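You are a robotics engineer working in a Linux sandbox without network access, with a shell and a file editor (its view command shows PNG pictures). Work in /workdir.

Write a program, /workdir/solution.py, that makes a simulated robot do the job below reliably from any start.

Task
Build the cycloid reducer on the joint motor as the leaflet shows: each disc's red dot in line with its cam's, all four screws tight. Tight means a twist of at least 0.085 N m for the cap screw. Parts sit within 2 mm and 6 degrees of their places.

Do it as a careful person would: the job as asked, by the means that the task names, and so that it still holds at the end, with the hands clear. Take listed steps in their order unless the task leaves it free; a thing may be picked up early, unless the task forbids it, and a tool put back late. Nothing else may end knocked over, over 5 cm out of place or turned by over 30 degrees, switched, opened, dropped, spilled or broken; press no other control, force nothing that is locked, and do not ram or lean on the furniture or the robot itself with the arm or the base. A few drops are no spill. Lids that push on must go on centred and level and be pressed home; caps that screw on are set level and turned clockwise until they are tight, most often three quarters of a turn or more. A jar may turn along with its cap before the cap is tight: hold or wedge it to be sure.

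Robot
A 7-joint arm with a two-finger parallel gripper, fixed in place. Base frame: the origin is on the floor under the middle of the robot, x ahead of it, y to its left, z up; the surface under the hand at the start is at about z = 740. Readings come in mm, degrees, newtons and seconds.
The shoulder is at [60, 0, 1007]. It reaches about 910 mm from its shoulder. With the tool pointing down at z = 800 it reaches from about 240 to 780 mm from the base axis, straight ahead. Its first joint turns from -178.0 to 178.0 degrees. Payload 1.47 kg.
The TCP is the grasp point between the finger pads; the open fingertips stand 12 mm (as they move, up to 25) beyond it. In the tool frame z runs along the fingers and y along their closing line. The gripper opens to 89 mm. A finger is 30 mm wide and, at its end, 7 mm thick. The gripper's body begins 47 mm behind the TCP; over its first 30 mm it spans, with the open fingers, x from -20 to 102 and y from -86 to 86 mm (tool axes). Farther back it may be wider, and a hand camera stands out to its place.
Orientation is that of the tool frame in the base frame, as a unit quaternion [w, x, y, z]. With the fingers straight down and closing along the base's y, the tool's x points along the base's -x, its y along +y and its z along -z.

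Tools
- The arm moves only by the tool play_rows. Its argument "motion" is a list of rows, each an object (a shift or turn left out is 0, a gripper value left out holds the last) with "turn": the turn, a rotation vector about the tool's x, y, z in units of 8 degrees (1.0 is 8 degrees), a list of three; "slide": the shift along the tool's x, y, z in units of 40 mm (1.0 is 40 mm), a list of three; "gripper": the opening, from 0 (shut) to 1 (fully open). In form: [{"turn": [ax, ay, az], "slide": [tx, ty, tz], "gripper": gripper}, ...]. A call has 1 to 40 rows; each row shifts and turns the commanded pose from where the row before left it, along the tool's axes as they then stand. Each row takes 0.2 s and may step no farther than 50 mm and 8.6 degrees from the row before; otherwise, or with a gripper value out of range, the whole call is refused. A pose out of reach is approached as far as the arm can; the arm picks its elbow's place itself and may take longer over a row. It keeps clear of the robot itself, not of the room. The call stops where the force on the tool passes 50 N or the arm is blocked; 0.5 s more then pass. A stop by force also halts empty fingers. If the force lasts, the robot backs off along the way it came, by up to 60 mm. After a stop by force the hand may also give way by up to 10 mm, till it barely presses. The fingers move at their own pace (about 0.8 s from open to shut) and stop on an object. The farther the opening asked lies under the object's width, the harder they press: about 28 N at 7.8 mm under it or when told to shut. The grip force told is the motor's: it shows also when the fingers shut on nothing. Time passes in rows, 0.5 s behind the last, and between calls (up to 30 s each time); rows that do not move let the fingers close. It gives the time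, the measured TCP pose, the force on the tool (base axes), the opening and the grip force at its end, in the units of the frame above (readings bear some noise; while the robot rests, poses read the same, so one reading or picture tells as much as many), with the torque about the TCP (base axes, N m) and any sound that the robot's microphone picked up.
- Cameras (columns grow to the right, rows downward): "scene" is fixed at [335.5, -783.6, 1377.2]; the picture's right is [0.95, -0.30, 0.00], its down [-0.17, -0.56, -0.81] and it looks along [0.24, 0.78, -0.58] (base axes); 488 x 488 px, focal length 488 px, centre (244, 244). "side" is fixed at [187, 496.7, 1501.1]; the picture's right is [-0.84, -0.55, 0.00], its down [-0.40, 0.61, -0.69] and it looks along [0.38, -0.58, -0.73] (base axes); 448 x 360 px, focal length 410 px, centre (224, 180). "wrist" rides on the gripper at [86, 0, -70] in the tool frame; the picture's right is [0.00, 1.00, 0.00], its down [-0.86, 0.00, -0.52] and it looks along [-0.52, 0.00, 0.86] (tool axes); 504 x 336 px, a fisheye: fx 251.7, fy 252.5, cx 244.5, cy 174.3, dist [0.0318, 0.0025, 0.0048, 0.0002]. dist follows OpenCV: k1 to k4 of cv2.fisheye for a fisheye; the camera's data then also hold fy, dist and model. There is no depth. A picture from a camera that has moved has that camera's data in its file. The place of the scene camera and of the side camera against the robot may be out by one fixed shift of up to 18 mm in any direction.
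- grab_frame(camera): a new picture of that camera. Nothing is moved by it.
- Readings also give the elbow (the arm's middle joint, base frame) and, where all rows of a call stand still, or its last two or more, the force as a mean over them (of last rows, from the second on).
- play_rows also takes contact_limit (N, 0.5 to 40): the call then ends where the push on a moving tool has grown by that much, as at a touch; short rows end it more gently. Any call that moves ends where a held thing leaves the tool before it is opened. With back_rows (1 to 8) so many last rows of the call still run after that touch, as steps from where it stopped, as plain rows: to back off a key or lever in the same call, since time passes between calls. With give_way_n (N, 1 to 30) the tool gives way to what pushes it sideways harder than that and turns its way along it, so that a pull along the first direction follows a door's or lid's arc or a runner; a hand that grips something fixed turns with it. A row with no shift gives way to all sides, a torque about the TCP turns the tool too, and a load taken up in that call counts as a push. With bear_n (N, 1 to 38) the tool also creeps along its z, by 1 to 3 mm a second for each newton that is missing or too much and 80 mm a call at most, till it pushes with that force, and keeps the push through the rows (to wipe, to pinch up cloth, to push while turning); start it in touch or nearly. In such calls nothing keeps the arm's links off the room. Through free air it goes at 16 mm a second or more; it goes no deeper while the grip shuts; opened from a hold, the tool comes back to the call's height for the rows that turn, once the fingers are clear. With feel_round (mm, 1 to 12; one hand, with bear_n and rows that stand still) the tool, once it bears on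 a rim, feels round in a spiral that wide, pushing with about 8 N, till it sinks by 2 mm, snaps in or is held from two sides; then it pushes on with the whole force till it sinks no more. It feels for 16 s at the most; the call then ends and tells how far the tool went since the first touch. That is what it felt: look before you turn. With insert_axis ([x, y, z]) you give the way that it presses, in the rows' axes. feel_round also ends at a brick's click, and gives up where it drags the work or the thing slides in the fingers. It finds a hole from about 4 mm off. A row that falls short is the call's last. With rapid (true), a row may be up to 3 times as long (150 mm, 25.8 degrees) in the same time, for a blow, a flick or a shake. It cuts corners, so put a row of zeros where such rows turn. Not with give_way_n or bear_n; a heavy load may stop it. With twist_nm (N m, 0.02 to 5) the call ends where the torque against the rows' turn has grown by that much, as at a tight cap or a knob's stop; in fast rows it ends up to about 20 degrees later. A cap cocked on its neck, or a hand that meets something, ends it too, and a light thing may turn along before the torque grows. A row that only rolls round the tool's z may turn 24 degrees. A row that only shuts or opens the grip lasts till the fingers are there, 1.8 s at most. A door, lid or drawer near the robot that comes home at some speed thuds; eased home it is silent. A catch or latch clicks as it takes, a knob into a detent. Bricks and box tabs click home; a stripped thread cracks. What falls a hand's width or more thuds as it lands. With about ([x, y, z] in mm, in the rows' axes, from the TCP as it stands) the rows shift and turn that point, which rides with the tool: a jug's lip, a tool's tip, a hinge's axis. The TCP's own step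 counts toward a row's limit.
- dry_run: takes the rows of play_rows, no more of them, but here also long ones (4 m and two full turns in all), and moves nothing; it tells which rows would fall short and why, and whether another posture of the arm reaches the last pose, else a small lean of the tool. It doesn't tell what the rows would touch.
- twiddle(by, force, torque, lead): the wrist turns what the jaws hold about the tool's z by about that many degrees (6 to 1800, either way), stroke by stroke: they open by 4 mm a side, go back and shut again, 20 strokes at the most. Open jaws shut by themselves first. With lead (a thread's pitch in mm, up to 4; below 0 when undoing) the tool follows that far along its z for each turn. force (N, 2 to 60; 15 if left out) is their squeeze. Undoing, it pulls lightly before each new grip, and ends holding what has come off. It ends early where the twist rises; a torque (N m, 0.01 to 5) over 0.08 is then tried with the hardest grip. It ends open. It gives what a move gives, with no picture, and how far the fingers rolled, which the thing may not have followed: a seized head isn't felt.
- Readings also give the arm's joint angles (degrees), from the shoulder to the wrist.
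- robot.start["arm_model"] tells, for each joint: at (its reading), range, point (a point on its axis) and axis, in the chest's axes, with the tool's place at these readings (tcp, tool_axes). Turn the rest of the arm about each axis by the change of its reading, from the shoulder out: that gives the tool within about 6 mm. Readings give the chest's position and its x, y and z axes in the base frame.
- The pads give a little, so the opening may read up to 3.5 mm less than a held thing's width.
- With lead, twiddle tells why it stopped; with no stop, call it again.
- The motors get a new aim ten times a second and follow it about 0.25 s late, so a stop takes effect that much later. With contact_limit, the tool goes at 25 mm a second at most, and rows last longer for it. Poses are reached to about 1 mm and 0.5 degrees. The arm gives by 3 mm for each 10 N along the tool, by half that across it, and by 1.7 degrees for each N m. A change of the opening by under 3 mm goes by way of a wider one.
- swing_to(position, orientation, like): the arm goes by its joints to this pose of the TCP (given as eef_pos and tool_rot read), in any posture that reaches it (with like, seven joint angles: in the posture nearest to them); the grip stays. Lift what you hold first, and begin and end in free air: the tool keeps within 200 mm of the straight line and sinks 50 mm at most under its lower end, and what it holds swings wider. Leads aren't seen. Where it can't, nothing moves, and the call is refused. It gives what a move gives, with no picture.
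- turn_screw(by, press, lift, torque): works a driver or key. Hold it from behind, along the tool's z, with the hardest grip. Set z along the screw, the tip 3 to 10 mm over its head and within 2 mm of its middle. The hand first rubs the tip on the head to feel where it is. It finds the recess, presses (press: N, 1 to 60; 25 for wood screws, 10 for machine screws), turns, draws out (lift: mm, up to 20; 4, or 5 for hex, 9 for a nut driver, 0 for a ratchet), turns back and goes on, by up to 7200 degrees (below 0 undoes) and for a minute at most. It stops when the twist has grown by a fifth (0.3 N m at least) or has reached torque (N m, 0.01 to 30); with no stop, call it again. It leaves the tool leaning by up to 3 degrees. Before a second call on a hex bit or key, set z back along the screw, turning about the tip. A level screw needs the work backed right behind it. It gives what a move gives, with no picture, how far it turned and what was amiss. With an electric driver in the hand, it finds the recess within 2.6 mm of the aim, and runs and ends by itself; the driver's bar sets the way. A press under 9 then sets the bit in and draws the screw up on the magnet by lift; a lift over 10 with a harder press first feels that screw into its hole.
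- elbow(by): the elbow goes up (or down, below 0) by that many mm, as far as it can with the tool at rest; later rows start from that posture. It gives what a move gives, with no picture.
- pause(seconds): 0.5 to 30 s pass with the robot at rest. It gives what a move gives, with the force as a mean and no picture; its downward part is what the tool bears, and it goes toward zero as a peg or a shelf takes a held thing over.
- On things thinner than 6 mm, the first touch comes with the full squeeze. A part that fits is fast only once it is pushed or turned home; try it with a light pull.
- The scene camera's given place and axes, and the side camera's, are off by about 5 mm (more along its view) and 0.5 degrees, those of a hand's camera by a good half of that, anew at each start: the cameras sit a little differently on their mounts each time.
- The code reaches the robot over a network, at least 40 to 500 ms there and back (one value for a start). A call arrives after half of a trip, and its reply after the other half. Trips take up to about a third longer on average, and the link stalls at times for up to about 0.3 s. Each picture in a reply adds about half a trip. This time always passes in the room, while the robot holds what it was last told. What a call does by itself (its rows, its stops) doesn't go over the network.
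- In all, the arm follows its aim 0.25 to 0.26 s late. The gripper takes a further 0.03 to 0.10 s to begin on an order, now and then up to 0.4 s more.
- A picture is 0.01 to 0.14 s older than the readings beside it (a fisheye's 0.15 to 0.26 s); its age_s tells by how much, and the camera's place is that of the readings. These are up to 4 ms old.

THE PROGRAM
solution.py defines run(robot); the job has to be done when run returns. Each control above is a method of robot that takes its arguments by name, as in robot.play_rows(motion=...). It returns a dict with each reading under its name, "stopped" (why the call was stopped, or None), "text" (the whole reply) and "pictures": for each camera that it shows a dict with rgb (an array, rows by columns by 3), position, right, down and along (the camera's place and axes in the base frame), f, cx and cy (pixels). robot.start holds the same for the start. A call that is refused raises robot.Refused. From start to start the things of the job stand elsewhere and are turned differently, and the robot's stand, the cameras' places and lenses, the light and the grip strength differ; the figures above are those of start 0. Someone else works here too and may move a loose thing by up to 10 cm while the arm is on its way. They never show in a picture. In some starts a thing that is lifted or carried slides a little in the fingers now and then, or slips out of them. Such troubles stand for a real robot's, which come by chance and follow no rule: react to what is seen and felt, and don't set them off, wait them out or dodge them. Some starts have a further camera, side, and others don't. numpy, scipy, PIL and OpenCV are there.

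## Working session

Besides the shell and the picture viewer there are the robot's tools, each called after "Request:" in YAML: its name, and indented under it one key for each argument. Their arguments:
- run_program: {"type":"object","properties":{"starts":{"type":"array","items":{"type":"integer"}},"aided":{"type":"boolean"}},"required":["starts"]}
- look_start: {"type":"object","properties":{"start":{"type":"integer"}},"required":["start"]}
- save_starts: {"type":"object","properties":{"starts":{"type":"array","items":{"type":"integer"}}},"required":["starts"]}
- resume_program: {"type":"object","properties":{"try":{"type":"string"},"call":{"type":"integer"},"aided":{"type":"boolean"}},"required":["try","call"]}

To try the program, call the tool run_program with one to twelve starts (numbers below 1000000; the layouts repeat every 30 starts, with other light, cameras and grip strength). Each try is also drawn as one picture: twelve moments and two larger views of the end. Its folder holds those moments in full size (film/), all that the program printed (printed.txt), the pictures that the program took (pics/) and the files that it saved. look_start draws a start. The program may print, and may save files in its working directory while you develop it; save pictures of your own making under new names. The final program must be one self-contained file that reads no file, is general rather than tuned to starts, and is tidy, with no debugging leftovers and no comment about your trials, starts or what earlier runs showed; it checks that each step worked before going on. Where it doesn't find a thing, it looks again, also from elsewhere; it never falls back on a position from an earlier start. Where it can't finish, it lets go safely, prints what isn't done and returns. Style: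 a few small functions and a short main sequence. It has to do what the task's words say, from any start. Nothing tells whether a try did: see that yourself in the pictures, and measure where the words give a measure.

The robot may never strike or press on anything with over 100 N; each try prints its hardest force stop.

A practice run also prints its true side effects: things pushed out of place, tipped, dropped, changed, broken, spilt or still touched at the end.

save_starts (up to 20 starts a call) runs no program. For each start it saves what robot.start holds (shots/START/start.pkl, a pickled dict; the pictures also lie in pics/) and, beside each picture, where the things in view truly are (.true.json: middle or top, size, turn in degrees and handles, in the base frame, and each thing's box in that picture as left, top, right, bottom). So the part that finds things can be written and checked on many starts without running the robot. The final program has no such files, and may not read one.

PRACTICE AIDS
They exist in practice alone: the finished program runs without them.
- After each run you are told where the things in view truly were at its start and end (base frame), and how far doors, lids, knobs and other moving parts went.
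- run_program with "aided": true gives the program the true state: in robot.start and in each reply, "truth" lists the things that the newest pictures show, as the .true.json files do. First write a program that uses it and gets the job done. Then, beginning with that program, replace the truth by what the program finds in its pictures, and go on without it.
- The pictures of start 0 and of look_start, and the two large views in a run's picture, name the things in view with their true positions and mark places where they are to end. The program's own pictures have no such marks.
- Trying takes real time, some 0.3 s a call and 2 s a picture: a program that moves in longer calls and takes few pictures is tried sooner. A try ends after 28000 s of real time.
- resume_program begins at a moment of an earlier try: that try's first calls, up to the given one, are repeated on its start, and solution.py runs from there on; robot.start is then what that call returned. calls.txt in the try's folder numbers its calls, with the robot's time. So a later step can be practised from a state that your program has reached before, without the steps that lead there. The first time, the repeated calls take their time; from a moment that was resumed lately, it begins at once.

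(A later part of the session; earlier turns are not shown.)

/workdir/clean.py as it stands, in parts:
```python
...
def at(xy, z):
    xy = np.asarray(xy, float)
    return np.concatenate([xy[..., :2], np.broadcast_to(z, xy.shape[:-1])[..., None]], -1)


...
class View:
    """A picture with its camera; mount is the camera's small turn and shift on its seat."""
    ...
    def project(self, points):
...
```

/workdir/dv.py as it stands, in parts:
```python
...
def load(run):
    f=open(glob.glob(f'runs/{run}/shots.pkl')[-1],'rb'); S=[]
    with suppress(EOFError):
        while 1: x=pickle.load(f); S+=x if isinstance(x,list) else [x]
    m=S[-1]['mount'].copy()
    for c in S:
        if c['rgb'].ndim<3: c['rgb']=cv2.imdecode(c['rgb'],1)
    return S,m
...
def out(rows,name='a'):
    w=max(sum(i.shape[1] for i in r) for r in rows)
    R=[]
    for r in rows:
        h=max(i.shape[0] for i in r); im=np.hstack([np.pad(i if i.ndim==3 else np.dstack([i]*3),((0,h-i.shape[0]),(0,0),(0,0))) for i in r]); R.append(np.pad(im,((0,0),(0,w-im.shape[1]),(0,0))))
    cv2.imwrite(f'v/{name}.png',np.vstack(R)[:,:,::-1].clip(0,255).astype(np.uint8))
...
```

```bash
cd /workdir && awk '/SLIP screw/{f=1} f' runs/026_start216/log.txt | cut -c1-230 | head -40; echo; grep -h "SLIP" runs/026_start*/log.txt | cut -c1-120; echo; grep -c SHORT runs/026_start*/log.txt
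```

```text
1383.5 #888 SLIP screw [391.4 378.8 941.0] fit w 0.1 asked 0.0
1383.5 #889 PRINT Trying again: the screw slipped out of the fingers.
1387.1 #891   unwind [50.0 -15.0 1.0 122.0 0.0 73.0 -0.0] 
1446.2 #939 chart scr[441 125]1.6 scr[502 126]1.5 scr[472 95]1.5
1492.8 #954   REJECT roller [227.7 412.6] shot 226
1492.8 #954   stray (screw [409.2 355.6] 748.4 -87.0 79.6) 0.35
1492.8 #954   search screw True shot 227
1492.8 #954   pose [409.9 340.2 769.0] rel 49 t 60 15 lay 49.6
1513.2 #958     free [409.9 339.6 788.4] F [0.1 -0.4 0.2]
1519.6 #963     touch [409.6 340.6 773.6] F [-0.1 -0.3 2.0]
1525.2 #966 ! pick Mishap('the grip missed the screw')
1525.2 #966 PRINT Trying again: the grip missed the screw.
1529.7 #968   unwind [50.0 -15.0 1.0 122.0 0.0 73.0 -0.0] 
1588.8 #1016 chart scr[441 126]1.6 scr[472 95]1.5 scr[504 126]1.5
1629.6 #1027   stray (screw [410.1 355.7] 748.2 -88.0 79.5) 0.35
1629.6 #1027   search screw True shot 254
1629.6 #1027   pose [410.7 340.3 768.7] rel 48 t 60 15 lay 49.5
1650.7 #1031     free [410.7 341.1 788.2] F [0.4 -0.2 0.0]
1657.1 #1036     free [411.5 339.3 769.3] F [1.8 -0.9 2.9]
1660.3 #1037   held (screw 4.2 [-27.6 0.0 1.9] -180.0 lay 49.5) w 4.2 [134.0 -75.0 -120.0 141.0 -31.0 -2.0 -71.0]
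1660.3 #1037   pose [460.7 302.5 767.2] rel -137 t 49.5 16.2
1669.8 #1039   SHORT [450.6 308.1 894.7] ([460.7 302.5 895.8] 260 49.5) [68.0 74.0 -44.0 39.0 175.0 -94.0 -69.0] set_down
1670.8 #1040   SHORT [451.1 307.3 893.4] ([460.7 302.5 837.2] 260 49.5) [68.0 75.0 -44.0 38.0 175.0 -95.0 -69.0] set_down
1670.8 #1041     free [448.7 303.1 882.8] F [0.4 -0.2 -0.2]
1672.4 #1041   SHORT [448.7 303.1 882.8] ([460.7 302.5 779.2] 260 49.5) [68.0 75.0 -43.0 40.0 175.0 -94.0 -66.0] set_down
1673.4 #1042   SHORT [449.2 302.0 880.7] ([460.7 302.5 779.2] 260 49.5) [66.0 76.0 -43.0 37.0 176.0 -96.0 -66.0] set_down
1674.4 #1043   SHORT [448.7 300.8 879.6] ([455.0 302.2 830.0] 260 49.5) [67.0 75.0 -43.0 40.0 176.0 -94.0 -65.0] set_down
1675.4 #1044   SHORT [447.9 299.6 878.2] ([452.7 301.4 846.1] 260 49.5) [67.0 75.0 -43.0 40.0 176.0 -94.0 -65.0] set_down
1676.4 #1045   SHORT [447.3 298.3 877.5] ([451.1 300.3 853.5] 260 49.5) [67.0 75.0 -43.0 40.0 176.0 -95.0 -64.0] set_down
1676.4 #1046     free [443.8 285.6 826.7] F [1.1 0.2 1.0]
1683.6 #1047     free [441.6 281.4 807.6] F [0.1 0.0 -0.8]
1686.8 #1048     free [441.8 279.6 801.8] F [0.1 -0.8 0.3]
1688.3 #1048   SHORT [441.8 279.6 801.8] ([460.7 302.5 712.2] 260 49.5) [61.0 83.0 -35.0 35.0 176.0 -95.0 -51.0] set_down
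1688.3 #1048 ! set_down Mishap('the screw did not reach the table')
1688.3 #1048 PRINT Trying again: the screw did not reach the table.
1688.3 #1048   pose [451.7 293.5 767.2] rel -137 t 49.5 16.2
1690.1 #1049   SHORT [441.4 280.3 802.3] ([441.8 279.6 896.3] -81.0 47.9) [61.0 83.0 -35.0 35.0 176.0 -95.0 -51.0] set_down
1691.2 #1050   SHORT [440.7 280.1 805.4] ([451.7 293.5 896.3] 260 49.5) [61.0 82.0 -35.0 36.0 176.0 -95.0 -51.0] set_down
1692.2 #1051   SHORT [440.8 278.9 806.2] ([451.7 293.5 837.2] 260 49.5) [61.0 81.0 -35.0 37.0 176.0 -95.0 -51.0] set_down
1693.4 #1052   SHORT [439.5 277.1 845.1] ([440.8 278.9 1000.0] -81.5 47.9) [63.0 75.0 -34.0 43.0 174.0 -94.0 -53.0] unwind

 223.6 #137 SLIP disc [209.7 570.1 893.7] fit w 48.5 asked 49.3
1383.5 #888 SLIP screw [391.4 378.8 941.0] fit w 0.1 asked 0.0
 458.6 #289 SLIP roller [239.0 567.6 925.9] fit w 1.2 asked 2.0
 881.4 #551 SLIP roller [276.7 358.2 929.4] fit w 1.3 asked 2.0
1510.8 #940 SLIP flange [529.8 423.4 930.7] fit w 14.9 asked 14.0
3475.7 #1990 SLIP flange [479.4 379.6 936.0] set_down w 13.8 asked 14.0
4433.6 #2519 SLIP bearing [315.0 593.1 893.1] fit w 29.9 asked 30.0
 159.9 #113 SLIP brass_cam [657.3 -72.0 892.3] fit w 10.2 asked 10.0
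1388.0 #995 SLIP roller [605.1 293.1 926.1] fit w 1.7 asked 2.0
1686.3 #1200 SLIP bearing [633.0 -210.1 895.6] fit w 29.8 asked 30.0
 133.1 #87 SLIP brass_cam [472.6 324.0 898.8] set_down w 9.4 asked 10.0
 613.8 #423 SLIP roller [349.3 487.7 924.3] fit w 1.1 asked 2.0
 928.2 #619 SLIP roller [431.4 231.7 913.9] set_down w 1.6 asked 2.0
1286.3 #860 SLIP roller [268.2 619.1 924.9] fit w 1.7 asked 2.0
2041.3 #1318 SLIP roller [71.4 596.7 913.7] set_down w 1.2 asked 2.0
1435.3 #889 SLIP bearing [283.4 584.8 895.5] fit w 29.6 asked 30.0
1786.0 #1078 SLIP bearing [379.9 269.3 896.8] fit w 30.0 asked 30.0
1134.8 #795 SLIP cover [408.6 378.7 935.7] fit w 41.9 asked 42.0
 600.5 #382 SLIP roller [257.3 438.5 925.2] fit w 2.3 asked 2.0
1220.1 #772 SLIP flange [504.8 480.0 931.9] fit w 13.8 asked 14.0
1505.3 #946 SLIP cover [338.3 377.8 937.7] fit w 41.6 asked 42.0

runs/026_start216/log.txt:429
runs/026_start219/log.txt:3
runs/026_start230/log.txt:1
runs/026_start231/log.txt:0
runs/026_start232/log.txt:0
runs/026_start233/log.txt:0
runs/026_start234/log.txt:0
runs/026_start235/log.txt:1
runs/026_start236/log.txt:0
runs/026_start237/log.txt:0
runs/026_start238/log.txt:0
runs/026_start239/log.txt:0
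```

```bash
cd /workdir && awk '/SLIP flange/{f=1} f' runs/026_start219/log.txt | cut -c1-200 | grep -v "  free\|unwind" | head -150
```

```text
1510.8 #940 SLIP flange [529.8 423.4 930.7] fit w 14.9 asked 14.0
1510.8 #941 PRINT Trying again: the flange slipped out of the fingers.
1573.1 #991 chart cov[495 255]2.1 fla[621 356]1.6 bea[312 593]3.0 scr[440 126]1.6 scr[471 158]1.5 scr[471 95]1.4 scr[503 126]1.4
1605.6 #994   REJECT flange [621.3 355.7] shot 240
1620.0 #1002   REJECT disc [199.8 434.4] shot 242
1631.6 #1010   REJECT screw [129.3 552.2] shot 244
1636.9 #1014   REJECT screw [204.2 421.2] shot 245
1636.9 #1014   stray (flange [621.8 358.4] 764.5 -33.9 123.0) 0.33
1636.9 #1014   search flange True shot 246
1636.9 #1014   pose [631.0 352.2 779.0] rel -66 t 0 59 lay -33.0
1671.2 #1024   held (flange 49.7 [12.7 0.0 -0.6] 0.0 lay -33.0) w 49.7 [56.0 60.0 -40.0 68.0 38.0 64.0 48.0]
1671.2 #1024   pose [521.5 403.0 771.3] rel 79 t -33.0 61.7
1676.5 #1026   SHORT [580.0 371.7 907.4] ([521.5 403.0 907.3] 120 -33.0) [41.0 67.0 -27.0 22.0 24.0 108.0 -4.0] set_down
1691.9 #1036     touch [521.7 402.1 774.6] F [-0.3 -0.5 0.0]
1697.2 #1038   set down [529.8 388.7]
1760.2 #1088 chart cov[495 255]2.2 fla[534 377]1.6 bea[312 593]3.0 rol[-67 500]1.1 scr[471 158]1.6 scr[440 126]1.5 scr[471 95]1.5 scr[503 126]1.4
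1788.7 #1091   REJECT flange [534.3 376.7] shot 270
1795.8 #1095   REJECT roller [-67.2 499.7] shot 271
1819.1 #1107   REJECT flange [529.8 388.7] shot 274
1819.1 #1107   stray (flange [534.6 373.0] 765.8 128.1 127.7) 0.35
1819.1 #1107   search flange True shot 275
1819.1 #1107   pose [548.7 355.0 770.5] rel -88 t 0 33 lay 37.7
1845.9 #1114     touch [550.3 356.1 802.8] F [0.8 -0.7 1.6]
1848.2 #1114   bump [550.3 356.1 802.8]
1848.2 #1114 ! pick Mishap('the fingers did not get down beside the flange')
1848.2 #1114 PRINT Trying again: the fingers did not get down beside the flange.
1910.4 #1164 chart cov[495 255]2.2 fla[515 356]1.8 bea[312 593]3.0 scr[440 126]1.6 scr[471 156]1.5 scr[471 95]1.4 scr[503 126]1.4
1942.8 #1167   REJECT flange [514.8 355.7] shot 299
1958.1 #1175   stray (flange [523.4 355.7] 763.4 -96.6 4.7) 0.32
1958.1 #1175   search flange True shot 302
1958.1 #1175   pose [523.4 355.7 798.8] rel -84 t 0 33 stand 0
1983.6 #1181     touch [524.2 355.4 816.4] F [-0.5 -0.3 0.5]
1985.1 #1181   bump [524.2 355.4 816.4]
1985.1 #1181 ! pick Mishap('the fingers did not get down beside the flange')
1985.1 #1181 PRINT Trying again: the fingers did not get down beside the flange.
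2047.0 #1231 chart cov[495 255]2.1 fla[515 356]1.8 bea[312 593]3.1 scr[440 126]1.6 scr[471 158]1.5 scr[471 95]1.5 scr[503 126]1.4
2079.1 #1234   REJECT flange [514.8 355.7] shot 326
2093.1 #1242   stray (flange [523.5 356.6] 760.6 -97.5 3.4) 0.32
2093.1 #1242   search flange True shot 329
2093.1 #1242   pose [523.5 356.6 795.9] rel 15 t 0 33 stand 0
2118.3 #1251     touch [522.6 357.4 801.5] F [0.0 -1.0 0.0]
2125.4 #1254 ! pick Mishap('the grip missed the flange')
2125.4 #1254 PRINT Trying again: the grip missed the flange.
2187.7 #1305 chart cov[495 255]2.1 fla[512 366]1.6 bea[312 593]3.0 scr[441 126]1.6 scr[471 158]1.5 scr[471 96]1.4 scr[503 126]1.4
2218.9 #1308   REJECT flange [511.8 366.2] shot 353
2233.2 #1316   stray (flange [516.3 366.6] 765.2 -74.7 1.7) 0.35
2233.2 #1316   search flange True shot 356
2233.2 #1316   pose [516.3 366.6 800.6] rel -3 t 0 33 stand 0
2256.2 #1323     touch [517.0 366.7 808.0] F [-0.3 -0.1 2.6]
2258.4 #1323   bump [517.0 366.7 808.0]
2258.4 #1323 ! pick Mishap('the fingers did not get down beside the flange')
2258.4 #1323 PRINT Trying again: the fingers did not get down beside the flange.
2319.5 #1373 chart cov[495 255]2.2 fla[524 351]1.6 bea[312 593]3.1 scr[440 126]1.6 scr[471 158]1.5 scr[473 95]1.4 scr[503 126]1.4
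2346.3 #1376   REJECT flange [523.8 351.2] shot 380
2352.9 #1380   REJECT screw [195.9 218.4] shot 381
2360.4 #1384   stray (flange [524.2 353.4] 769.6 -86.7 17.7) 0.32
2360.4 #1384   search flange True shot 383
2360.4 #1384   pose [524.2 353.4 805.0] rel -4 t 0 33 stand 0
2387.1 #1393     touch [525.1 354.1 809.3] F [-0.3 -0.9 2.6]
2393.3 #1396 ! pick Mishap('the grip missed the flange')
2393.3 #1396 PRINT Trying again: the grip missed the flange.
2454.7 #1446 chart cov[495 255]2.2 fla[521 354]1.6 bea[312 593]3.0 rol[518 324]1.5 scr[440 126]1.6 scr[471 158]1.5 scr[471 95]1.4 scr[503 126]1.4
2483.8 #1449   REJECT flange [520.8 354.2] shot 407
2488.5 #1453   REJECT roller [517.8 324.2] shot 408
2494.7 #1457   stray (flange [522.1 356.2] 771.6 -93.3 15.8) 0.32
2494.7 #1457   search flange True shot 410
2494.7 #1457   pose [522.1 356.2 807.0] rel -1 t 0 33 stand 0
2522.8 #1467     play_rows {} [523.0 355.6 813.0] F [0.0 -0.4 0.2] w 15.1  stopped in row 1: the held thing left the tool; the commanded pose is now the measured one
2525.7 #1468 ! pick Mishap('the grip missed the flange')
2525.7 #1468 PRINT Trying again: the grip missed the flange.
2574.4 #1508 sweep 50.5
2574.4 #1508 chart cov[495 255]2.2 fla[521 354]1.5 bea[312 593]3.0 rol[-25 461]1.3 scr[441 126]1.5 scr[503 126]1.5 scr[471 95]1.4 scr[471 156]1.3
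2600.3 #1512   round [520.8 354.2] shot 429 fla[1.5 0.0]1.8 rol[-6.0 -28.5]1.8 scr[-42.0 -52.5]1.2
2604.5 #1515   REJECT flange [522.3 354.2] shot 431
2604.5 #1515 ! find Mishap('no flange was found')
2604.5 #1515 PRINT Trying again: no flange was found.
2665.5 #1565 chart cov[495 255]2.2 fla[521 354]1.6 bea[312 593]3.0 rol[513 326]1.4 scr[440 126]1.6 scr[471 158]1.5 scr[471 95]1.4 scr[503 126]1.4
2695.1 #1568   REJECT flange [520.8 354.2] shot 456
2723.5 #1588   stray (flange [524.0 353.1] 769.0 141.6 3.7) 0.34
2723.5 #1588   search flange True shot 462
2723.5 #1588   pose [524.0 353.1 804.4] rel -6 t 0 33 stand 0
2746.5 #1594     touch [524.0 354.1 806.9] F [-1.3 0.5 1.9]
2752.8 #1597 ! pick Mishap('the grip missed the flange')
2752.8 #1597 PRINT Trying again: the grip missed the flange.
2816.0 #1647 chart cov[495 255]2.2 fla[521 356]1.6 bea[312 593]3.0 rol[518 326]2.0 scr[440 126]1.6 scr[471 158]1.5 scr[471 95]1.4 scr[503 126]1.4
2844.2 #1650   REJECT flange [520.8 355.7] shot 486
2849.0 #1654   REJECT roller [517.8 325.7] shot 487
2858.6 #1662   REJECT screw [479.2 302.9] shot 489
2872.5 #1670   stray (flange [522.1 357.2] 771.1 -93.3 17.6) 0.32
2872.5 #1670   search flange True shot 492
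2872.5 #1670   pose [522.1 357.2 806.5] rel -1 t 0 33 stand 0
2897.6 #1678     touch [523.2 356.8 809.0] F [-0.2 0.6 1.1]
2903.3 #1681 ! pick Mishap('the grip missed the flange')
2903.3 #1681 PRINT Trying again: the grip missed the flange.
2966.6 #1731 chart cov[495 255]2.1 fla[515 360]1.6 bea[312 593]3.0 scr[440 126]1.7 scr[471 158]1.5 scr[471 95]1.5 scr[503 126]1.4
2996.1 #1734   REJECT flange [514.8 360.2] shot 516
3013.7 #1746   REJECT roller [-25.2 466.1] shot 519
3013.7 #1746   stray (flange [520.2 359.8] 767.0 114.9 4.6) 0.35
3013.7 #1746   search flange True shot 520
3013.7 #1746   pose [520.2 359.8 802.4] rel 87 t 0 33 stand 0
3040.7 #1755     touch [519.2 361.4 815.1] F [-0.4 -1.1 -0.2]
3042.4 #1755   bump [519.2 361.4 815.1]
3042.4 #1755 ! pick Mishap('the fingers did not get down beside the flange')
3042.4 #1755 PRINT Trying again: the fingers did not get down beside the flange.
3105.0 #1805 chart cov[495 255]2.2 fla[516 362]1.6 bea[312 593]3.1 scr[440 126]1.6 scr[471 158]1.5 scr[471 95]1.4 scr[503 126]1.4 scr[-58 482]1.2
3135.7 #1808   REJECT flange [516.3 361.7] shot 544
3155.4 #1820   stray (flange [521.7 360.0] 767.1 115.0 4.8) 0.35
3155.4 #1820   search flange True shot 548
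3155.4 #1820   pose [526.9 360.5 805.5] rel -33 t 15 33 stand 15
3178.3 #1826     touch [526.0 359.8 808.7] F [0.1 -0.2 0.2]
3185.1 #1829 ! pick Mishap('the grip missed the flange')
3185.1 #1829 PRINT Trying again: the grip missed the flange.
3210.1 #1848   SHORT [289.0 405.7 941.8] ([287.2 397.9 943.7] 60.6 14.9) [67.0 -8.0 -6.0 135.0 -2.0 38.0 2.0] search
3247.5 #1880 chart cov[495 255]2.1 fla[522 356]1.6 bea[312 593]3.1 rol[527 326]1.8 scr[440 126]1.6 scr[471 156]1.5 scr[471 95]1.5 scr[503 126]1.4 scr[-60 483]1.2
3276.2 #1883   REJECT flange [522.3 355.7] shot 572
3281.0 #1887   REJECT roller [526.8 325.7] shot 573
3302.8 #1899   stray (flange [524.8 357.6] 761.0 140.4 18.3) 0.33
3302.8 #1899   search flange True shot 577
3302.8 #1899   pose [524.8 357.6 796.4] rel 13 t 0 33 stand 0
3328.9 #1908     touch [525.5 356.9 807.8] F [0.5 -0.8 0.0]
3330.8 #1908   bump [525.5 356.9 807.8]
3330.8 #1908 ! pick Mishap('the fingers did not get down beside the flange')
3330.8 #1908 PRINT Trying again: the fingers did not get down beside the flange.
3392.2 #1958 chart cov[495 255]2.2 fla[524 356]1.6 bea[312 593]3.1 rol[527 326]1.8 scr[440 126]1.6 scr[471 158]1.5 scr[471 95]1.5 scr[503 126]1.4
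3418.7 #1961   REJECT flange [523.8 355.7] shot 601
3443.9 #1977   stray (flange [525.3 357.7] 765.4 -177.0 6.0) 0.34
3443.9 #1977   search flange True shot 606
3443.9 #1977   pose [515.1 355.3 803.7] rel -25 t 48 33 stand 48
3470.3 #1987   held (flange 26.5 [-43.0 0.0 51.8] -189.8 stand 48) w 26.5 [62.0 27.0 -24.0 120.0 -118.0 14.0 146.0]
3470.3 #1987   pose [201.0 574.2 806.6] rel 4 t 48 38.5
3472.8 #1989     sound heard: thud
3472.8 #1989     play_rows {} [475.4 384.0 936.4] F [-1.3 2.7 -0.4] w 13.8  stopped in row 3: the held thing left the tool; the commanded pose is now the measured one
3475.7 #1990 SLIP flange [479.4 379.6 936.0] set_down w 13.8 asked 14.0
3475.7 #1991 ! set_down Mishap('the flange slipped out of the fingers')
3475.7 #1991 PRINT Trying again: the flange slipped out of the fingers.
3537.2 #2041 chart cov[495 254]2.1 fla[767 422]1.2 bea[312 593]3.0 scr[440 126]1.6 scr[471 158]1.5 scr[471 95]1.4 scr[503 126]1.4
3565.6 #2044   REJECT flange [766.8 421.7] shot 630
3571.5 #2048   REJECT roller [529.7 325.9] shot 631
3590.5 #2060   stray (flange [774.9 426.2] 765.9 28.1 128.0) 0.41
3590.5 #2060   search flange True shot 635
3590.5 #2060   pose [758.8 417.6 774.6] rel -3 t 35 33 lay -3.0
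3612.8 #2067     touch [758.5 417.0 800.8] F [-0.6 -0.5 0.4]
3615.2 #2067   bump [758.5 417.0 800.8]
3615.2 #2067 ! pick Mishap('the fingers did not get down beside the flange')
3615.2 #2067 PRINT Trying again: the fingers did not get down beside the flange.
3669.5 #2109 sweep 50.5
3669.5 #2109 chart cov[497 254]2.3 fla[767 423]1.1 bea[312 593]3.0 rol[795 414]1.5 scr[503 126]1.6 scr[441 126]1.5 scr[471 96]1.4 scr[471 156]1.3 scr[720 102]1.0
3702.0 #2113   round [766.8 423.2] shot 654 fla[6.0 1.5]1.6 rol[34.5 -6.0]1.3
3706.6 #2116   REJECT flange [772.8 424.7] shot 656
3706.6 #2116 ! find Mishap('no flange was found')
```

View /workdir/runs/026_start230/film.png

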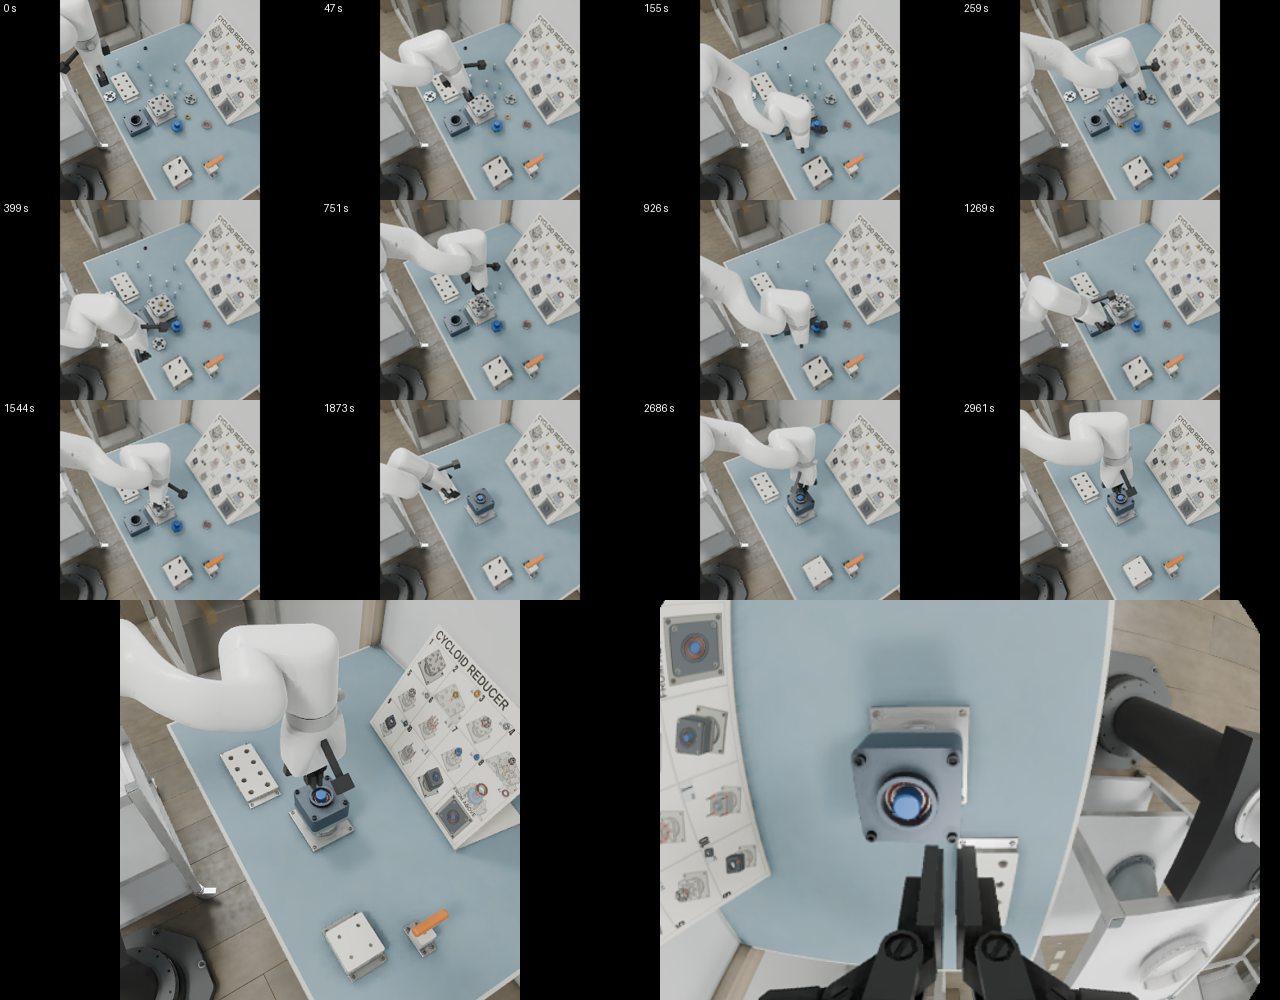

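```bash
cd /workdir && awk '/1693.4 #1052/{f=1} f' runs/026_start216/log.txt | cut -c1-200 | head -24; echo ....; awk '/3706.6 #2116 ! find/{f=1} f' runs/026_start219/log.txt | cut -c1-200 | grep -v "  free\|unwind" | head -40; grep SHORT runs/026_start23*/log.txt | cut -c1-200
```

```text
1693.4 #1052   SHORT [439.5 277.1 845.1] ([440.8 278.9 1000.0] -81.5 47.9) [63.0 75.0 -34.0 43.0 174.0 -94.0 -53.0] unwind
1693.4 #1052   unwind [63.0 75.0 -34.0 43.0 174.0 -94.0 -53.0] HOLD
1694.8 #1053   SHORT [438.6 276.4 854.0] ([439.5 277.1 896.3] -81.6 47.5) [63.0 73.0 -34.0 44.0 174.0 -95.0 -53.0] set_down
1695.8 #1054   SHORT [438.9 276.0 854.9] ([451.7 293.5 896.3] 260 49.5) [63.0 73.0 -34.0 44.0 174.0 -95.0 -53.0] set_down
1696.8 #1055   SHORT [438.7 274.6 855.4] ([451.7 293.5 837.2] 260 49.5) [63.0 73.0 -34.0 45.0 174.0 -95.0 -53.0] set_down
1696.8 #1056     free [436.7 272.8 842.1] F [0.6 0.0 -0.7]
1698.6 #1056   SHORT [436.7 272.8 842.1] ([451.7 293.5 779.2] 260 49.5) [62.0 74.0 -33.0 44.0 174.0 -95.0 -51.0] set_down
1699.6 #1057   SHORT [436.5 272.4 840.3] ([451.7 293.5 779.2] 260 49.5) [62.0 75.0 -33.0 44.0 174.0 -95.0 -51.0] set_down
1700.6 #1058   SHORT [436.6 272.2 840.1] ([444.1 282.9 809.8] 260 49.5) [62.0 75.0 -33.0 44.0 174.0 -95.0 -51.0] set_down
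1701.7 #1059   SHORT [435.9 270.9 839.2] ([441.6 279.3 819.8] 260 49.5) [61.0 75.0 -33.0 44.0 175.0 -95.0 -50.0] set_down
1702.7 #1060   SHORT [435.5 269.7 838.0] ([439.9 276.5 824.2] 260 49.5) [62.0 74.0 -33.0 45.0 175.0 -95.0 -50.0] set_down
1702.7 #1061     free [434.8 269.5 831.7] F [-0.9 -0.3 -0.1]
1704.3 #1062     free [434.1 269.1 820.5] F [0.8 0.0 -0.2]
1706.7 #1062   SHORT [434.1 269.1 820.5] ([451.7 293.5 712.2] 260 49.5) [60.0 76.0 -32.0 43.0 176.0 -95.0 -48.0] set_down
1706.7 #1062 ! set_down Mishap('the screw did not reach the table')
1706.7 #1062 PRINT Trying again: the screw did not reach the table.
1706.7 #1062   pose [451.7 293.5 767.2] rel -137 t 49.5 16.2
1708.5 #1063   SHORT [432.4 267.2 839.8] ([434.1 269.1 897.3] -87.0 46.4) [61.0 73.0 -31.0 47.0 174.0 -94.0 -48.0] set_down
1709.5 #1064   SHORT [432.1 267.9 840.1] ([451.7 293.5 897.3] 260 49.5) [61.0 73.0 -31.0 46.0 174.0 -94.0 -48.0] set_down
1710.5 #1065   SHORT [431.7 265.7 858.7] ([432.1 267.9 1000.0] -86.7 46.1) [62.0 70.0 -31.0 49.0 173.0 -95.0 -49.0] unwind
1710.5 #1065   unwind [62.0 70.0 -31.0 49.0 173.0 -95.0 -49.0] HOLD
1711.9 #1066   SHORT [431.1 264.4 868.8] ([431.7 265.7 897.3] -86.8 46.2) [62.0 68.0 -31.0 50.0 173.0 -95.0 -50.0] set_down
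1712.9 #1067   SHORT [430.9 264.2 868.8] ([451.7 293.5 897.3] 260 49.5) [62.0 68.0 -31.0 50.0 173.0 -95.0 -50.0] set_down
1712.9 #1068     free [430.7 263.8 865.0] F [-0.3 0.9 0.0]
....
3706.6 #2116 ! find Mishap('no flange was found')
3706.6 #2116 PRINT Trying again: no flange was found.
3771.0 #2166 chart cov[495 254]2.2 fla[765 423]1.2 bea[312 593]3.0 scr[440 126]1.6 scr[471 156]1.5 scr[471 95]1.4 scr[503 126]1.4
3804.7 #2169   REJECT flange [765.3 423.2] shot 681
3810.2 #2173   REJECT roller [801.3 417.2] shot 682
3817.9 #2177   REJECT screw [720.3 102.2] shot 683
3817.9 #2177   stray (flange [774.9 426.1] 767.2 27.2 127.7) 0.42
3817.9 #2177   search flange True shot 684
3817.9 #2177   pose [768.9 423.1 785.4] rel -4 t 48 59 lay 10.3
3848.2 #2184   held (flange 49.4 [18.1 0.0 22.2] 0.2 lay 10.3) w 49.4 [40.0 68.0 -11.0 65.0 26.0 0.0 -13.0]
3848.2 #2184   pose [203.7 589.3 783.8] rel 4 t 10.3 61.4
3863.0 #2193     touch [204.0 590.0 789.1] F [-0.8 -1.1 0.9]
3868.3 #2195   set down [202.8 583.7]
3930.3 #2246 chart cov[495 254]2.1 fla[200 561]1.1 bea[312 593]3.0 rol[221 582]1.6 scr[440 126]1.6 scr[471 156]1.6 scr[471 95]1.5 scr[503 126]1.4 scr[-57 480]1.0
3960.3 #2249   REJECT flange [199.8 561.2] shot 708
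3965.0 #2253   REJECT roller [220.8 582.2] shot 709
3976.8 #2261   REJECT flange [202.8 583.7] shot 711
3976.8 #2261   stray (flange [199.6 565.4] 764.2 82.5 121.8) 0.36
3976.8 #2261   search flange True shot 712
3976.8 #2261   pose [201.1 576.4 778.6] rel 6 t 0 59 lay -31.8
4004.4 #2271   held (flange 50.0 [13.4 0.2 -0.4] -0.5 lay -31.8) w 50.0 [75.0 37.0 2.0 98.0 -2.0 45.0 -6.0]
4004.4 #2271   pose [217.7 589.2 771.6] rel -55 t -31.8 62.0
4018.1 #2280     touch [217.8 589.1 773.1] F [0.5 0.5 0.1]
4023.4 #2282   set down [202.8 583.7]
4085.6 #2332 chart cov[495 254]2.1 fla[189 578]1.4 bea[312 593]3.1 scr[440 126]1.6 scr[471 158]1.5 scr[471 95]1.4 scr[503 126]1.4
4115.2 #2335   REJECT flange [189.3 577.7] shot 736
4128.2 #2343   REJECT flange [202.8 583.7] shot 738
4128.2 #2343   stray (flange [187.2 577.9] 764.1 18.4 121.2) 0.33
4128.2 #2343   search flange True shot 739
4128.2 #2343   pose [197.8 581.4 778.4] rel -58 t 0 59 lay -31.2
4156.0 #2353   held (flange 49.7 [12.4 0.1 1.5] -0.2 lay -31.2) w 49.7 [87.0 38.0 -12.0 96.0 11.0 47.0 51.0]
4156.0 #2353   pose [216.4 591.3 772.9] rel -55 t -31.2 61.7
4168.5 #2362     touch [216.3 592.5 774.0] F [0.5 0.4 -0.2]
4174.0 #2364   set down [199.8 585.2]
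4236.2 #2414 chart cov[495 254]2.1 fla[194 585]1.7 bea[312 593]3.1 rol[219 600]2.0 rol[227 578]1.1 scr[441 125]1.6 scr[471 158]1.5 scr[471 95]1.4 scr[503 126]1.4
4264.0 #2417   REJECT flange [193.8 585.2] shot 763
4280.0 #2429   stray (flange [198.9 590.7] 764.8 29.6 90.4) 0.37
4280.0 #2429   search flange True shot 767
4280.0 #2429   pose [174.6 576.9 782.9] rel -49 t 48 33 stand -42.0
4311.7 #2438   held (flange 23.9 [23.5 0.1 54.2] -0.2 stand -42.0) w 23.9 [80.0 32.0 10.0 114.0 -89.0 44.0 133.0]
runs/026_start230/log.txt: 919.8 #660   SHORT [617.5 -67.6 917.9] ([619.4 -67.7 927.4] -89.5 0.2) [8.0 22.0 -18.0 98.0 7.0 63.0 79.0] set_down
runs/026_start235/log.txt: 378.4 #255   SHORT [378.3 417.9 891.4] ([370.0 416.0 891.5] -57.0 0) [51.0 15.0 2.0 111.0 -1.0 53.0 110.0] fit
```

```bash
cd /workdir && cat > t33.py <<'P'
from dv import *
S,m=load('026_start219')
rows=[];row=[]
for i,xy in ((240,(621,356)),(270,(534,376)),(299,(515,356)),(353,(512,366)),(380,(524,351)),(407,(521,354)),(516,(515,360)),(630,(767,422))):
    v=View(S[i],m); p=v.project(at(np.array(xy,float),765)).astype(int)
    im=np.pad(S[i]['rgb'],((60,60),(60,60),(0,0)))[p[1]:p[1]+120,p[0]:p[0]+120]
    im=cv2.resize(im,None,fx=2.6,fy=2.6,interpolation=cv2.INTER_CUBIC); cv2.putText(im,str(i),(4,16),0,.6,(255,255,0),2); row.append(im)
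out([row[:4],row[4:]])
P
python3 t33.py; cat t28.py
```

```text
# collects the searches of a run: views, earlier views, truth
from dv import *
K={k.name.replace(' ','_'):k for k in (COVER,FLANGE,BEARING,BRASS,BLACK,DISC,ROLLER,SCREW)}
def searches(run):
    S,m=load(run); M,T,way=calib(run)
    V=lambda c:View(c,m,c['width'])
    first=[V(c) for c in S[:19]]
    b=offline(first,M,way,T); b.first_parts=list(b.parts)
    for v in first: v.mask(M,66,PLATE,CLEAR-8)
    st=seats(M,T); n=0
    for l in open(f'runs/{run}/log.txt'):
        w=l.split()
        if w[2:3]==['FIT']: n+=1
        if w[2:3]==['search']:
            e=int(w[-1])
            while S[e-1]['tag']!='search': e-=1
            mv=[c for c in S[:e] if c['tag']=='note_motor'][-3:]
            TR={}
            for c in S[e-22:e]:
                for t in c['truth'] or []: TR[t['name'],tuple(np.round(np.array(t['centre'])/4))]=t
            b.built=[standing(s.kind,s.xy,s.foot) for s in st[:n]]
            yield b,K[w[3]],[V(c) for c in S[e-22:e]],first+[V(c) for c in mv],list(TR.values()),e
if __name__=='__main__':
    rows=[]
    for run,k in (('023_start96',2),('023_start96',5),('023_start122',7)):
        for i,(b,kind,new,old,TR,e) in enumerate(searches(run)):
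            if i==k-1:
                xy={2:np.array([321,400]),5:np.array([569,150]),7:np.array([407,6])}[k]; z=820 if k==2 else 835
                order=np.argsort([apart(v.place()[0],xy) for v in new])[:4]
                rows.append([plan(v,xy,z,50,0.7) for j in order for v in (old[j],new[j])])
                break
    out(rows)
```

View /workdir/v/a.png

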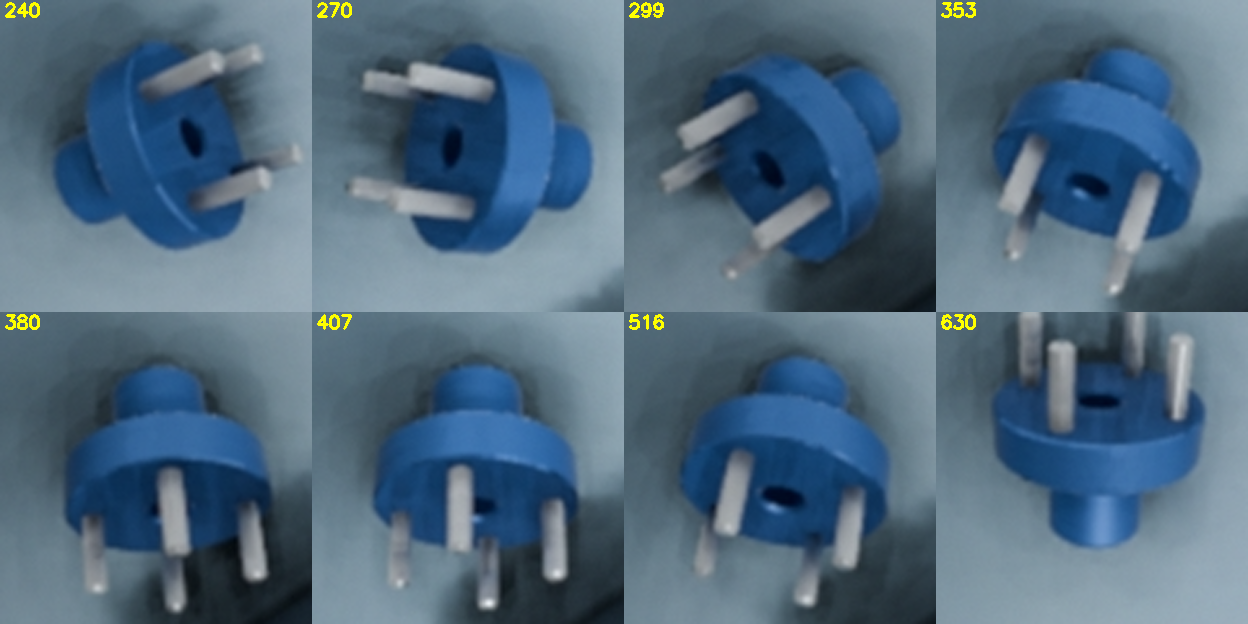

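```bash
cd /workdir && for d in runs/02[3-6]_start*; do [ $d = runs/025_start219 ] && continue; [ $d = runs/026_start219 ] && continue; awk -v d=${d#runs/} '/stray \(/{s=$0; sub(/.*stray /,"",s); pend=1} pend&&/search .* False/{pend=0} pend&&/  pose /{p=$0; sub(/.*rel/,"rel",p)} pend&&(/ held /||/! pick/){r=($0~/held/)?"OK":$0; sub(/.*Mishap/,"",r); print d, substr(s,1,100), "|", p, "|", substr(r,1,30); pend=0}' $d/log.txt; done | sort -k2,2 -s | cut -c1-190
```

```text
026_start233 (bearing [279.9 587.5] 760.3 159.9 88.9) 0.40 | rel 90 t 0 49 lay 1.1 | OK
026_start233 (bearing [384.6 244.3] 760.3 -138.3 88.8) 0.47 | rel 5 t 48 49 stand -42.0 | OK
023_start105 (black_cam [606.9 -72.0] 807.1 -114.3 42.6) 0.48 true [0.1 4.0 818.0] -90.0 0 (812.0 823.0) | rel -107 t 35 29 stand -7.6 | ('the fingers did not get down
023_start105 (black_cam [606.8 -71.5] 807.4 -116.4 48.0) 0.48 true [0.2 3.5 818.0] -90.0 0 (812.0 823.0) | rel -109 t 35 29 stand -13.0 | ('the fingers did not get down
023_start105 (black_cam [607.5 -70.9] 808.2 -156.9 3.7) 0.48 true [-0.5 2.9 818.0] -90.0 0 (812.0 823.0) | rel 0 t 0 29 stand 0 | ('the fingers did not get down
023_start105 (black_cam [606.3 -70.6] 807.4 -113.3 48.1) 0.48 true [0.7 2.6 818.0] -90.0 0 (812.0 823.0) | rel -106 t 35 29 stand -13.1 | ('the fingers did not get down
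023_start105 (black_cam [607.3 -71.2] 808.4 -74.8 22.3) 0.49 true [-0.3 3.2 818.0] -90.0 0 (812.0 823.0) | rel -68 t 48 29 stand 25.7 | ('the fingers did not get down
023_start105 (black_cam [606.2 -70.9] 806.0 -109.9 44.6) 0.47 true [0.8 2.9 818.0] -90.0 0 (812.0 823.0) | rel -104 t 60 29 stand 15.4 | ('the fingers did not get down
023_start105 (black_cam [607.0 -71.0] 809.1 -122.7 45.8) 0.48 true [-0.0 3.0 818.0] -90.0 0 (812.0 823.0) | rel -116 t 48 29 stand 2.2 | ('the fingers did not get down
023_start97 (black_cam [502.5 -221.3] 754.2 -76.0 14.7) 0.23 true [-6.5 -9.7 745.0] 76.0 0 (740.0 751.0) | rel 1 t 0 29 stand 0 | ('the grip missed the black ca
024_start200 (black_cam [545.3 299.8] 750.2 -172.1 86.6) 0.55 | rel -24 t 60 29 stand -33.4 | OK
023_start122 (roller [517.8 291.3] 748.0 157.5 89) 0.54 true [-0.8 -0.3 746.0] -113.0 90 (739.0 753.0) | rel -55 t 0 21 lay -1 | OK
023_start122 (roller [633.8 0.8] 748.1 -138.9 89) 0.57 true [0.2 0.2 746.0] 130.0 90 (739.0 753.0) | rel 43 t 48 21 stand -42 | OK
023_start122 (roller [409.2 3.6] 847.9 129.8 12.6) 0.24 true [211.8 -24.6 762.0] 179.0 0 (740.0 784.0) | rel -1 t 0 21 stand 0 | ('the grip missed the roller')
023_start122 (roller [475.9 -4.5] 842.2 41.2 18.1) 0.24 true [145.1 -16.5 762.0] 179.0 0 (740.0 784.0) | rel 2 t 0 21 stand 0 | ('the grip missed the roller')
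023_start122 (roller [408.6 -4.3] 839.9 -146.5 2.2) 0.27 true [212.4 -16.7 762.0] 179.0 0 (740.0 784.0) | rel 4 t 0 21 stand 0 | ('the grip missed the roller')
023_start122 (roller [406.9 6.4] 845.8 129.6 13.0) 0.36 true [214.1 -27.4 762.0] 179.0 0 (740.0 784.0) | rel -1 t 0 21 stand 0 | ('the grip missed the roller')
023_start122 (roller [406.2 8.0] 841.0 131.0 15.2) 0.35 true [214.8 -29.0 762.0] 179.0 0 (740.0 784.0) | rel -10 t 0 21 stand 0 | ('the grip missed the roller')
023_start122 (roller [405.9 0.0] 839.4 -155.3 1.6) 0.38 true [215.1 -21.0 762.0] 179.0 0 (740.0 784.0) | rel -15 t 0 21 stand 0 | ('the grip missed the roller')
023_start122 (roller [407.0 8.6] 840.6 125.1 14.1) 0.34 true [214.0 -29.6 762.0] 179.0 0 (740.0 784.0) | rel -6 t 0 21 stand 0 | ('the grip missed the roller')
023_start96 (roller [340.0 481.3] 749.3 142.1 89) 0.56 true [-0.0 0.7 746.0] -128.0 90 (739.0 753.0) | rel -100 t 48 21 stand -42 | OK
023_start96 (roller [321.4 400.8] 816.7 66.2 20.3) 0.26 true [-9.4 4.2 814.0] 61.0 0 (792.0 836.0) | rel 9 t 0 21 stand -20.3 | ('the fingers did not get down
023_start96 (roller [319.3 397.0] 825.7 66.0 24.4) 0.28 true [-7.3 8.0 814.0] 61.0 0 (792.0 836.0) | rel 9 t 35 21 stand 10.6 | ('the grip missed the roller')
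023_start96 (roller [570.7 154.2] 838.4 -35.9 12.8) 0.23 true [-115.7 170.8 762.0] 159.0 0 (740.0 784.0) | rel 27 t 0 21 stand 0 | ('the grip missed the roller')
023_start96 (roller [569.0 152.0] 835.4 -14.6 11.4) 0.31 true [-114.0 173.0 762.0] 159.0 0 (740.0 784.0) | rel 19 t 0 21 stand 0 | ('the grip missed the roller')
023_start96 (roller [569.1 145.6] 839.6 51.4 2.6) 0.33 true [-114.1 179.4 762.0] 159.0 0 (740.0 784.0) | rel 15 t 0 21 stand 0 | ('the grip missed the roller')
023_start96 (roller [616.4 195.1] 838.2 132.0 17.6) 0.30 true [-161.4 129.9 762.0] 159.0 0 (740.0 784.0) | rel 3 t 0 21 stand 0 | ('the grip missed the roller')
023_start96 (roller [569.0 148.5] 836.3 1.7 5.4) 0.30 true [-114.0 176.5 762.0] 159.0 0 (740.0 784.0) | rel 15 t 0 21 stand 0 | ('the grip missed the roller')
023_start97 (roller [364.6 52.4] 746.9 119.0 89) 0.41 true [-1.6 0.6 746.0] 32.0 90 (738.0 754.0) | rel -75 t 48 21 stand -42 | OK
023_start97 (roller [602.5 158.2] 795.0 94.8 34.7) 0.32 true [-0.5 8.8 762.0] 81.0 0 (740.0 784.0) | rel 78 t 0 21 stand -34.7 | ('the grip missed the roller')
023_start97 (roller [600.7 176.1] 769.9 96.7 35.9) 0.32 true [1.3 -9.1 762.0] 81.0 0 (740.0 784.0) | rel 79 t 0 21 stand -35.9 | OK
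023_start97 (roller [597.3 180.5] 747.3 -41.4 89) 0.57 true [-0.3 0.5 746.0] -132.0 90 (740.0 752.0) | rel -62 t 48 21 stand -41 | OK
023_start97 (roller [602.0 200.1] 771.2 96.5 37.2) 0.32 true [1.0 -8.1 762.0] 144.0 180 (740.0 784.0) | rel 76 t 0 21 stand -37.2 | OK
023_start97 (roller [607.0 199.7] 747.7 78.2 89) 0.55 true [0.0 1.3 746.0] 167.0 90 (738.0 754.0) | rel 60 t 48 21 stand -41 | OK
023_start97 (roller [601.5 198.3] 747.9 93.9 89) 0.56 true [-0.5 0.7 746.0] -177.0 90 (738.0 754.0) | rel 76 t 48 21 stand -41 | OK
023_start97 (roller [602.7 167.2] 794.2 98.9 37.8) 0.33 true [-0.7 8.8 762.0] 28.0 180 (740.0 784.0) | rel 82 t 0 21 stand -37.8 | ('the grip missed the roller')
023_start97 (roller [600.6 185.1] 770.5 97.0 37.6) 0.32 true [1.4 -9.1 762.0] 28.0 180 (740.0 784.0) | rel 78 t 0 21 stand -37.6 | OK
023_start97 (roller [604.9 188.8] 747.5 -38.0 89) 0.57 true [0.1 0.2 746.0] -129.0 90 (739.0 753.0) | rel -59 t 48 21 stand -41 | OK
023_start97 (roller [603.7 207.6] 772.5 93.7 38.5) 0.32 true [0.3 -7.6 762.0] -18.0 0 (740.0 784.0) | rel 73 t 0 21 stand -38.5 | OK
023_start97 (roller [603.4 196.5] 747.6 81.4 89) 0.55 true [-0.4 1.5 746.0] -10.0 90 (738.0 754.0) | rel 64 t 48 21 stand -41 | OK
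023_start98 (roller [450.8 -101.9] 748.3 -57.5 89) 0.40 true [1.2 1.9 746.0] -146.0 90 (738.0 754.0) | rel 48 t 0 53 lay 0 | OK
023_start98 (roller [486.6 -203.6] 747.8 -28.2 89) 0.51 true [1.4 0.6 746.0] -119.0 90 (738.0 754.0) | rel -3 t 48 21 stand -41 | OK
023_start98 (roller [605.8 -64.1] 823.6 -119.7 26.6) 0.26 true [1.2 29.1 814.0] 56.0 0 (792.0 836.0) | rel -114 t 35 21 stand 8.4 | ('the grip missed the roller')
023_start98 (roller [485.5 -194.3] 794.4 -98.7 34.7) 0.25 true [-0.5 -7.7 762.0] -103.0 0 (740.0 784.0) | rel -74 t 0 21 stand -34.7 | ('the grip missed the roller')
023_start98 (roller [654.1 -391.0] 846.2 -173.9 89) 0.27 true [-169.1 189.0 762.0] -103.0 0 (740.0 784.0) | rel 39 t 15 21 lay 14 | ('the fingers did not get down
023_start98 (roller [610.5 -394.0] 839.0 -56.5 13.0) 0.23 true [-125.5 192.0 762.0] -103.0 0 (740.0 784.0) | rel 29 t 0 21 stand 0 | ('the grip missed the roller')
023_start98 (roller [605.1 -399.0] 843.8 -38.1 3.9) 0.36 true [-120.1 197.0 762.0] -103.0 0 (740.0 784.0) | rel -2 t 0 21 stand 0 | ('the grip missed the roller')
023_start98 (roller [605.1 -399.7] 837.8 -46.3 8.5) 0.34 true [-120.1 197.7 762.0] -103.0 0 (740.0 784.0) | rel 20 t 0 21 stand 0 | ('the grip missed the roller')
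023_start98 (roller [655.9 -391.3] 843.7 -175.4 89) 0.32 true [-170.9 189.3 762.0] -103.0 0 (740.0 784.0) | rel 37 t 15 21 lay 14 | ('the fingers did not get down
024_start204 (roller [198.8 325.7] 747.9 161.9 89) 0.53 | rel 99 t 48 21 stand -41 | OK
024_start206 (roller [400.5 280.0] 747.7 -133.9 89) 0.54 | rel 7 t 48 21 stand -42 | OK
024_start222 (roller [544.1 107.7] 766.1 -43.6 29.1) 0.26 | rel -56 t 0 21 stand -29.1 | OK
024_start222 (roller [658.3 120.4] 748.1 82.1 89) 0.57 | rel 73 t 48 21 stand -41 | OK
025_start217 (roller [475.6 325.6] 747.4 170.2 89) 0.48 | rel -50 t 48 21 stand -42 | OK
026_start230 (roller [597.9 305.6] 748.7 124.4 89) 0.53 | rel 97 t 48 21 stand -41 | OK
026_start231 (roller [351.2 484.7] 747.6 134.6 89) 0.56 | rel 78 t 0 21 lay 1 | OK
026_start231 (roller [445.1 229.4] 747.7 -151.5 89) 0.51 | rel -2 t 48 21 stand -42 | OK
026_start231 (roller [230.3 610.9] 747.9 62.4 89) 0.57 | rel -12 t 0 21 lay 1 | OK
026_start231 (roller [537.8 636.2] 750.1 -60.8 89) 0.54 | rel -24 t 60 53 lay 60 | OK
026_start231 (roller [456.8 240.6] 748.0 -11.2 89) 0.48 | rel 47 t 0 53 lay 0 | OK
026_start231 (roller [82.7 594.8] 762.4 135.2 25.3) 0.44 | rel 47 t 15 21 stand -10.3 | ('the grip missed the roller')
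026_start231 (roller [89.4 610.1] 748.3 41.4 89) 0.52 | rel -47 t 48 21 stand -41 | OK
026_start231 (roller [52.4 581.4] 748.4 53.5 89) 0.50 | rel -39 t 48 21 stand -41 | OK
026_start237 (roller [240.3 467.4] 747.9 -55.2 89) 0.56 | rel -126 t 48 21 stand -41 | OK
024_start206 (screw [448.0 396.7] 847.5 -73.4 89) 0.56 | rel 58 t 0 19 lay -1 | ('the grip missed the screw')
024_start206 (screw [538.9 385.2] 744.5 -0.3 89) 0.58 | rel -39 t 0 15 lay 1 | OK
024_start206 (screw [525.4 339.8] 744.6 -147.8 89) 0.56 | rel -4 t 0 19 lay -1 | OK
024_start206 (screw [565.7 337.5] 744.6 80.3 89) 0.61 | rel 49 t 48 19 stand -41 | OK
024_start206 (screw [509.9 64.5] 744.6 -61.9 89) 0.56 | rel 20 t 0 65 lay 0 | OK
024_start206 (screw [487.8 79.2] 744.7 -85.4 89) 0.59 | rel 85 t 0 15 lay -1 | OK
024_start206 (screw [424.5 151.8] 744.5 -85.5 89) 0.61 | rel -113 t 48 19 stand -41 | ('the grip missed the screw')
024_start206 (screw [424.3 149.7] 744.5 -89.9 89) 0.60 | rel -117 t 48 19 stand -41 | OK
025_start216 (screw [151.6 479.4] 759.4 -63.0 89) 0.22 | rel 36 t 35 19 lay 34 | OK
026_start216 (screw [409.2 355.6] 748.4 -87.0 79.6) 0.35 | rel 49 t 60 15 lay 49.6 | ('the grip missed the screw')
026_start216 (screw [410.1 355.7] 748.2 -88.0 79.5) 0.35 | rel 48 t 60 15 lay 49.5 | OK
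```

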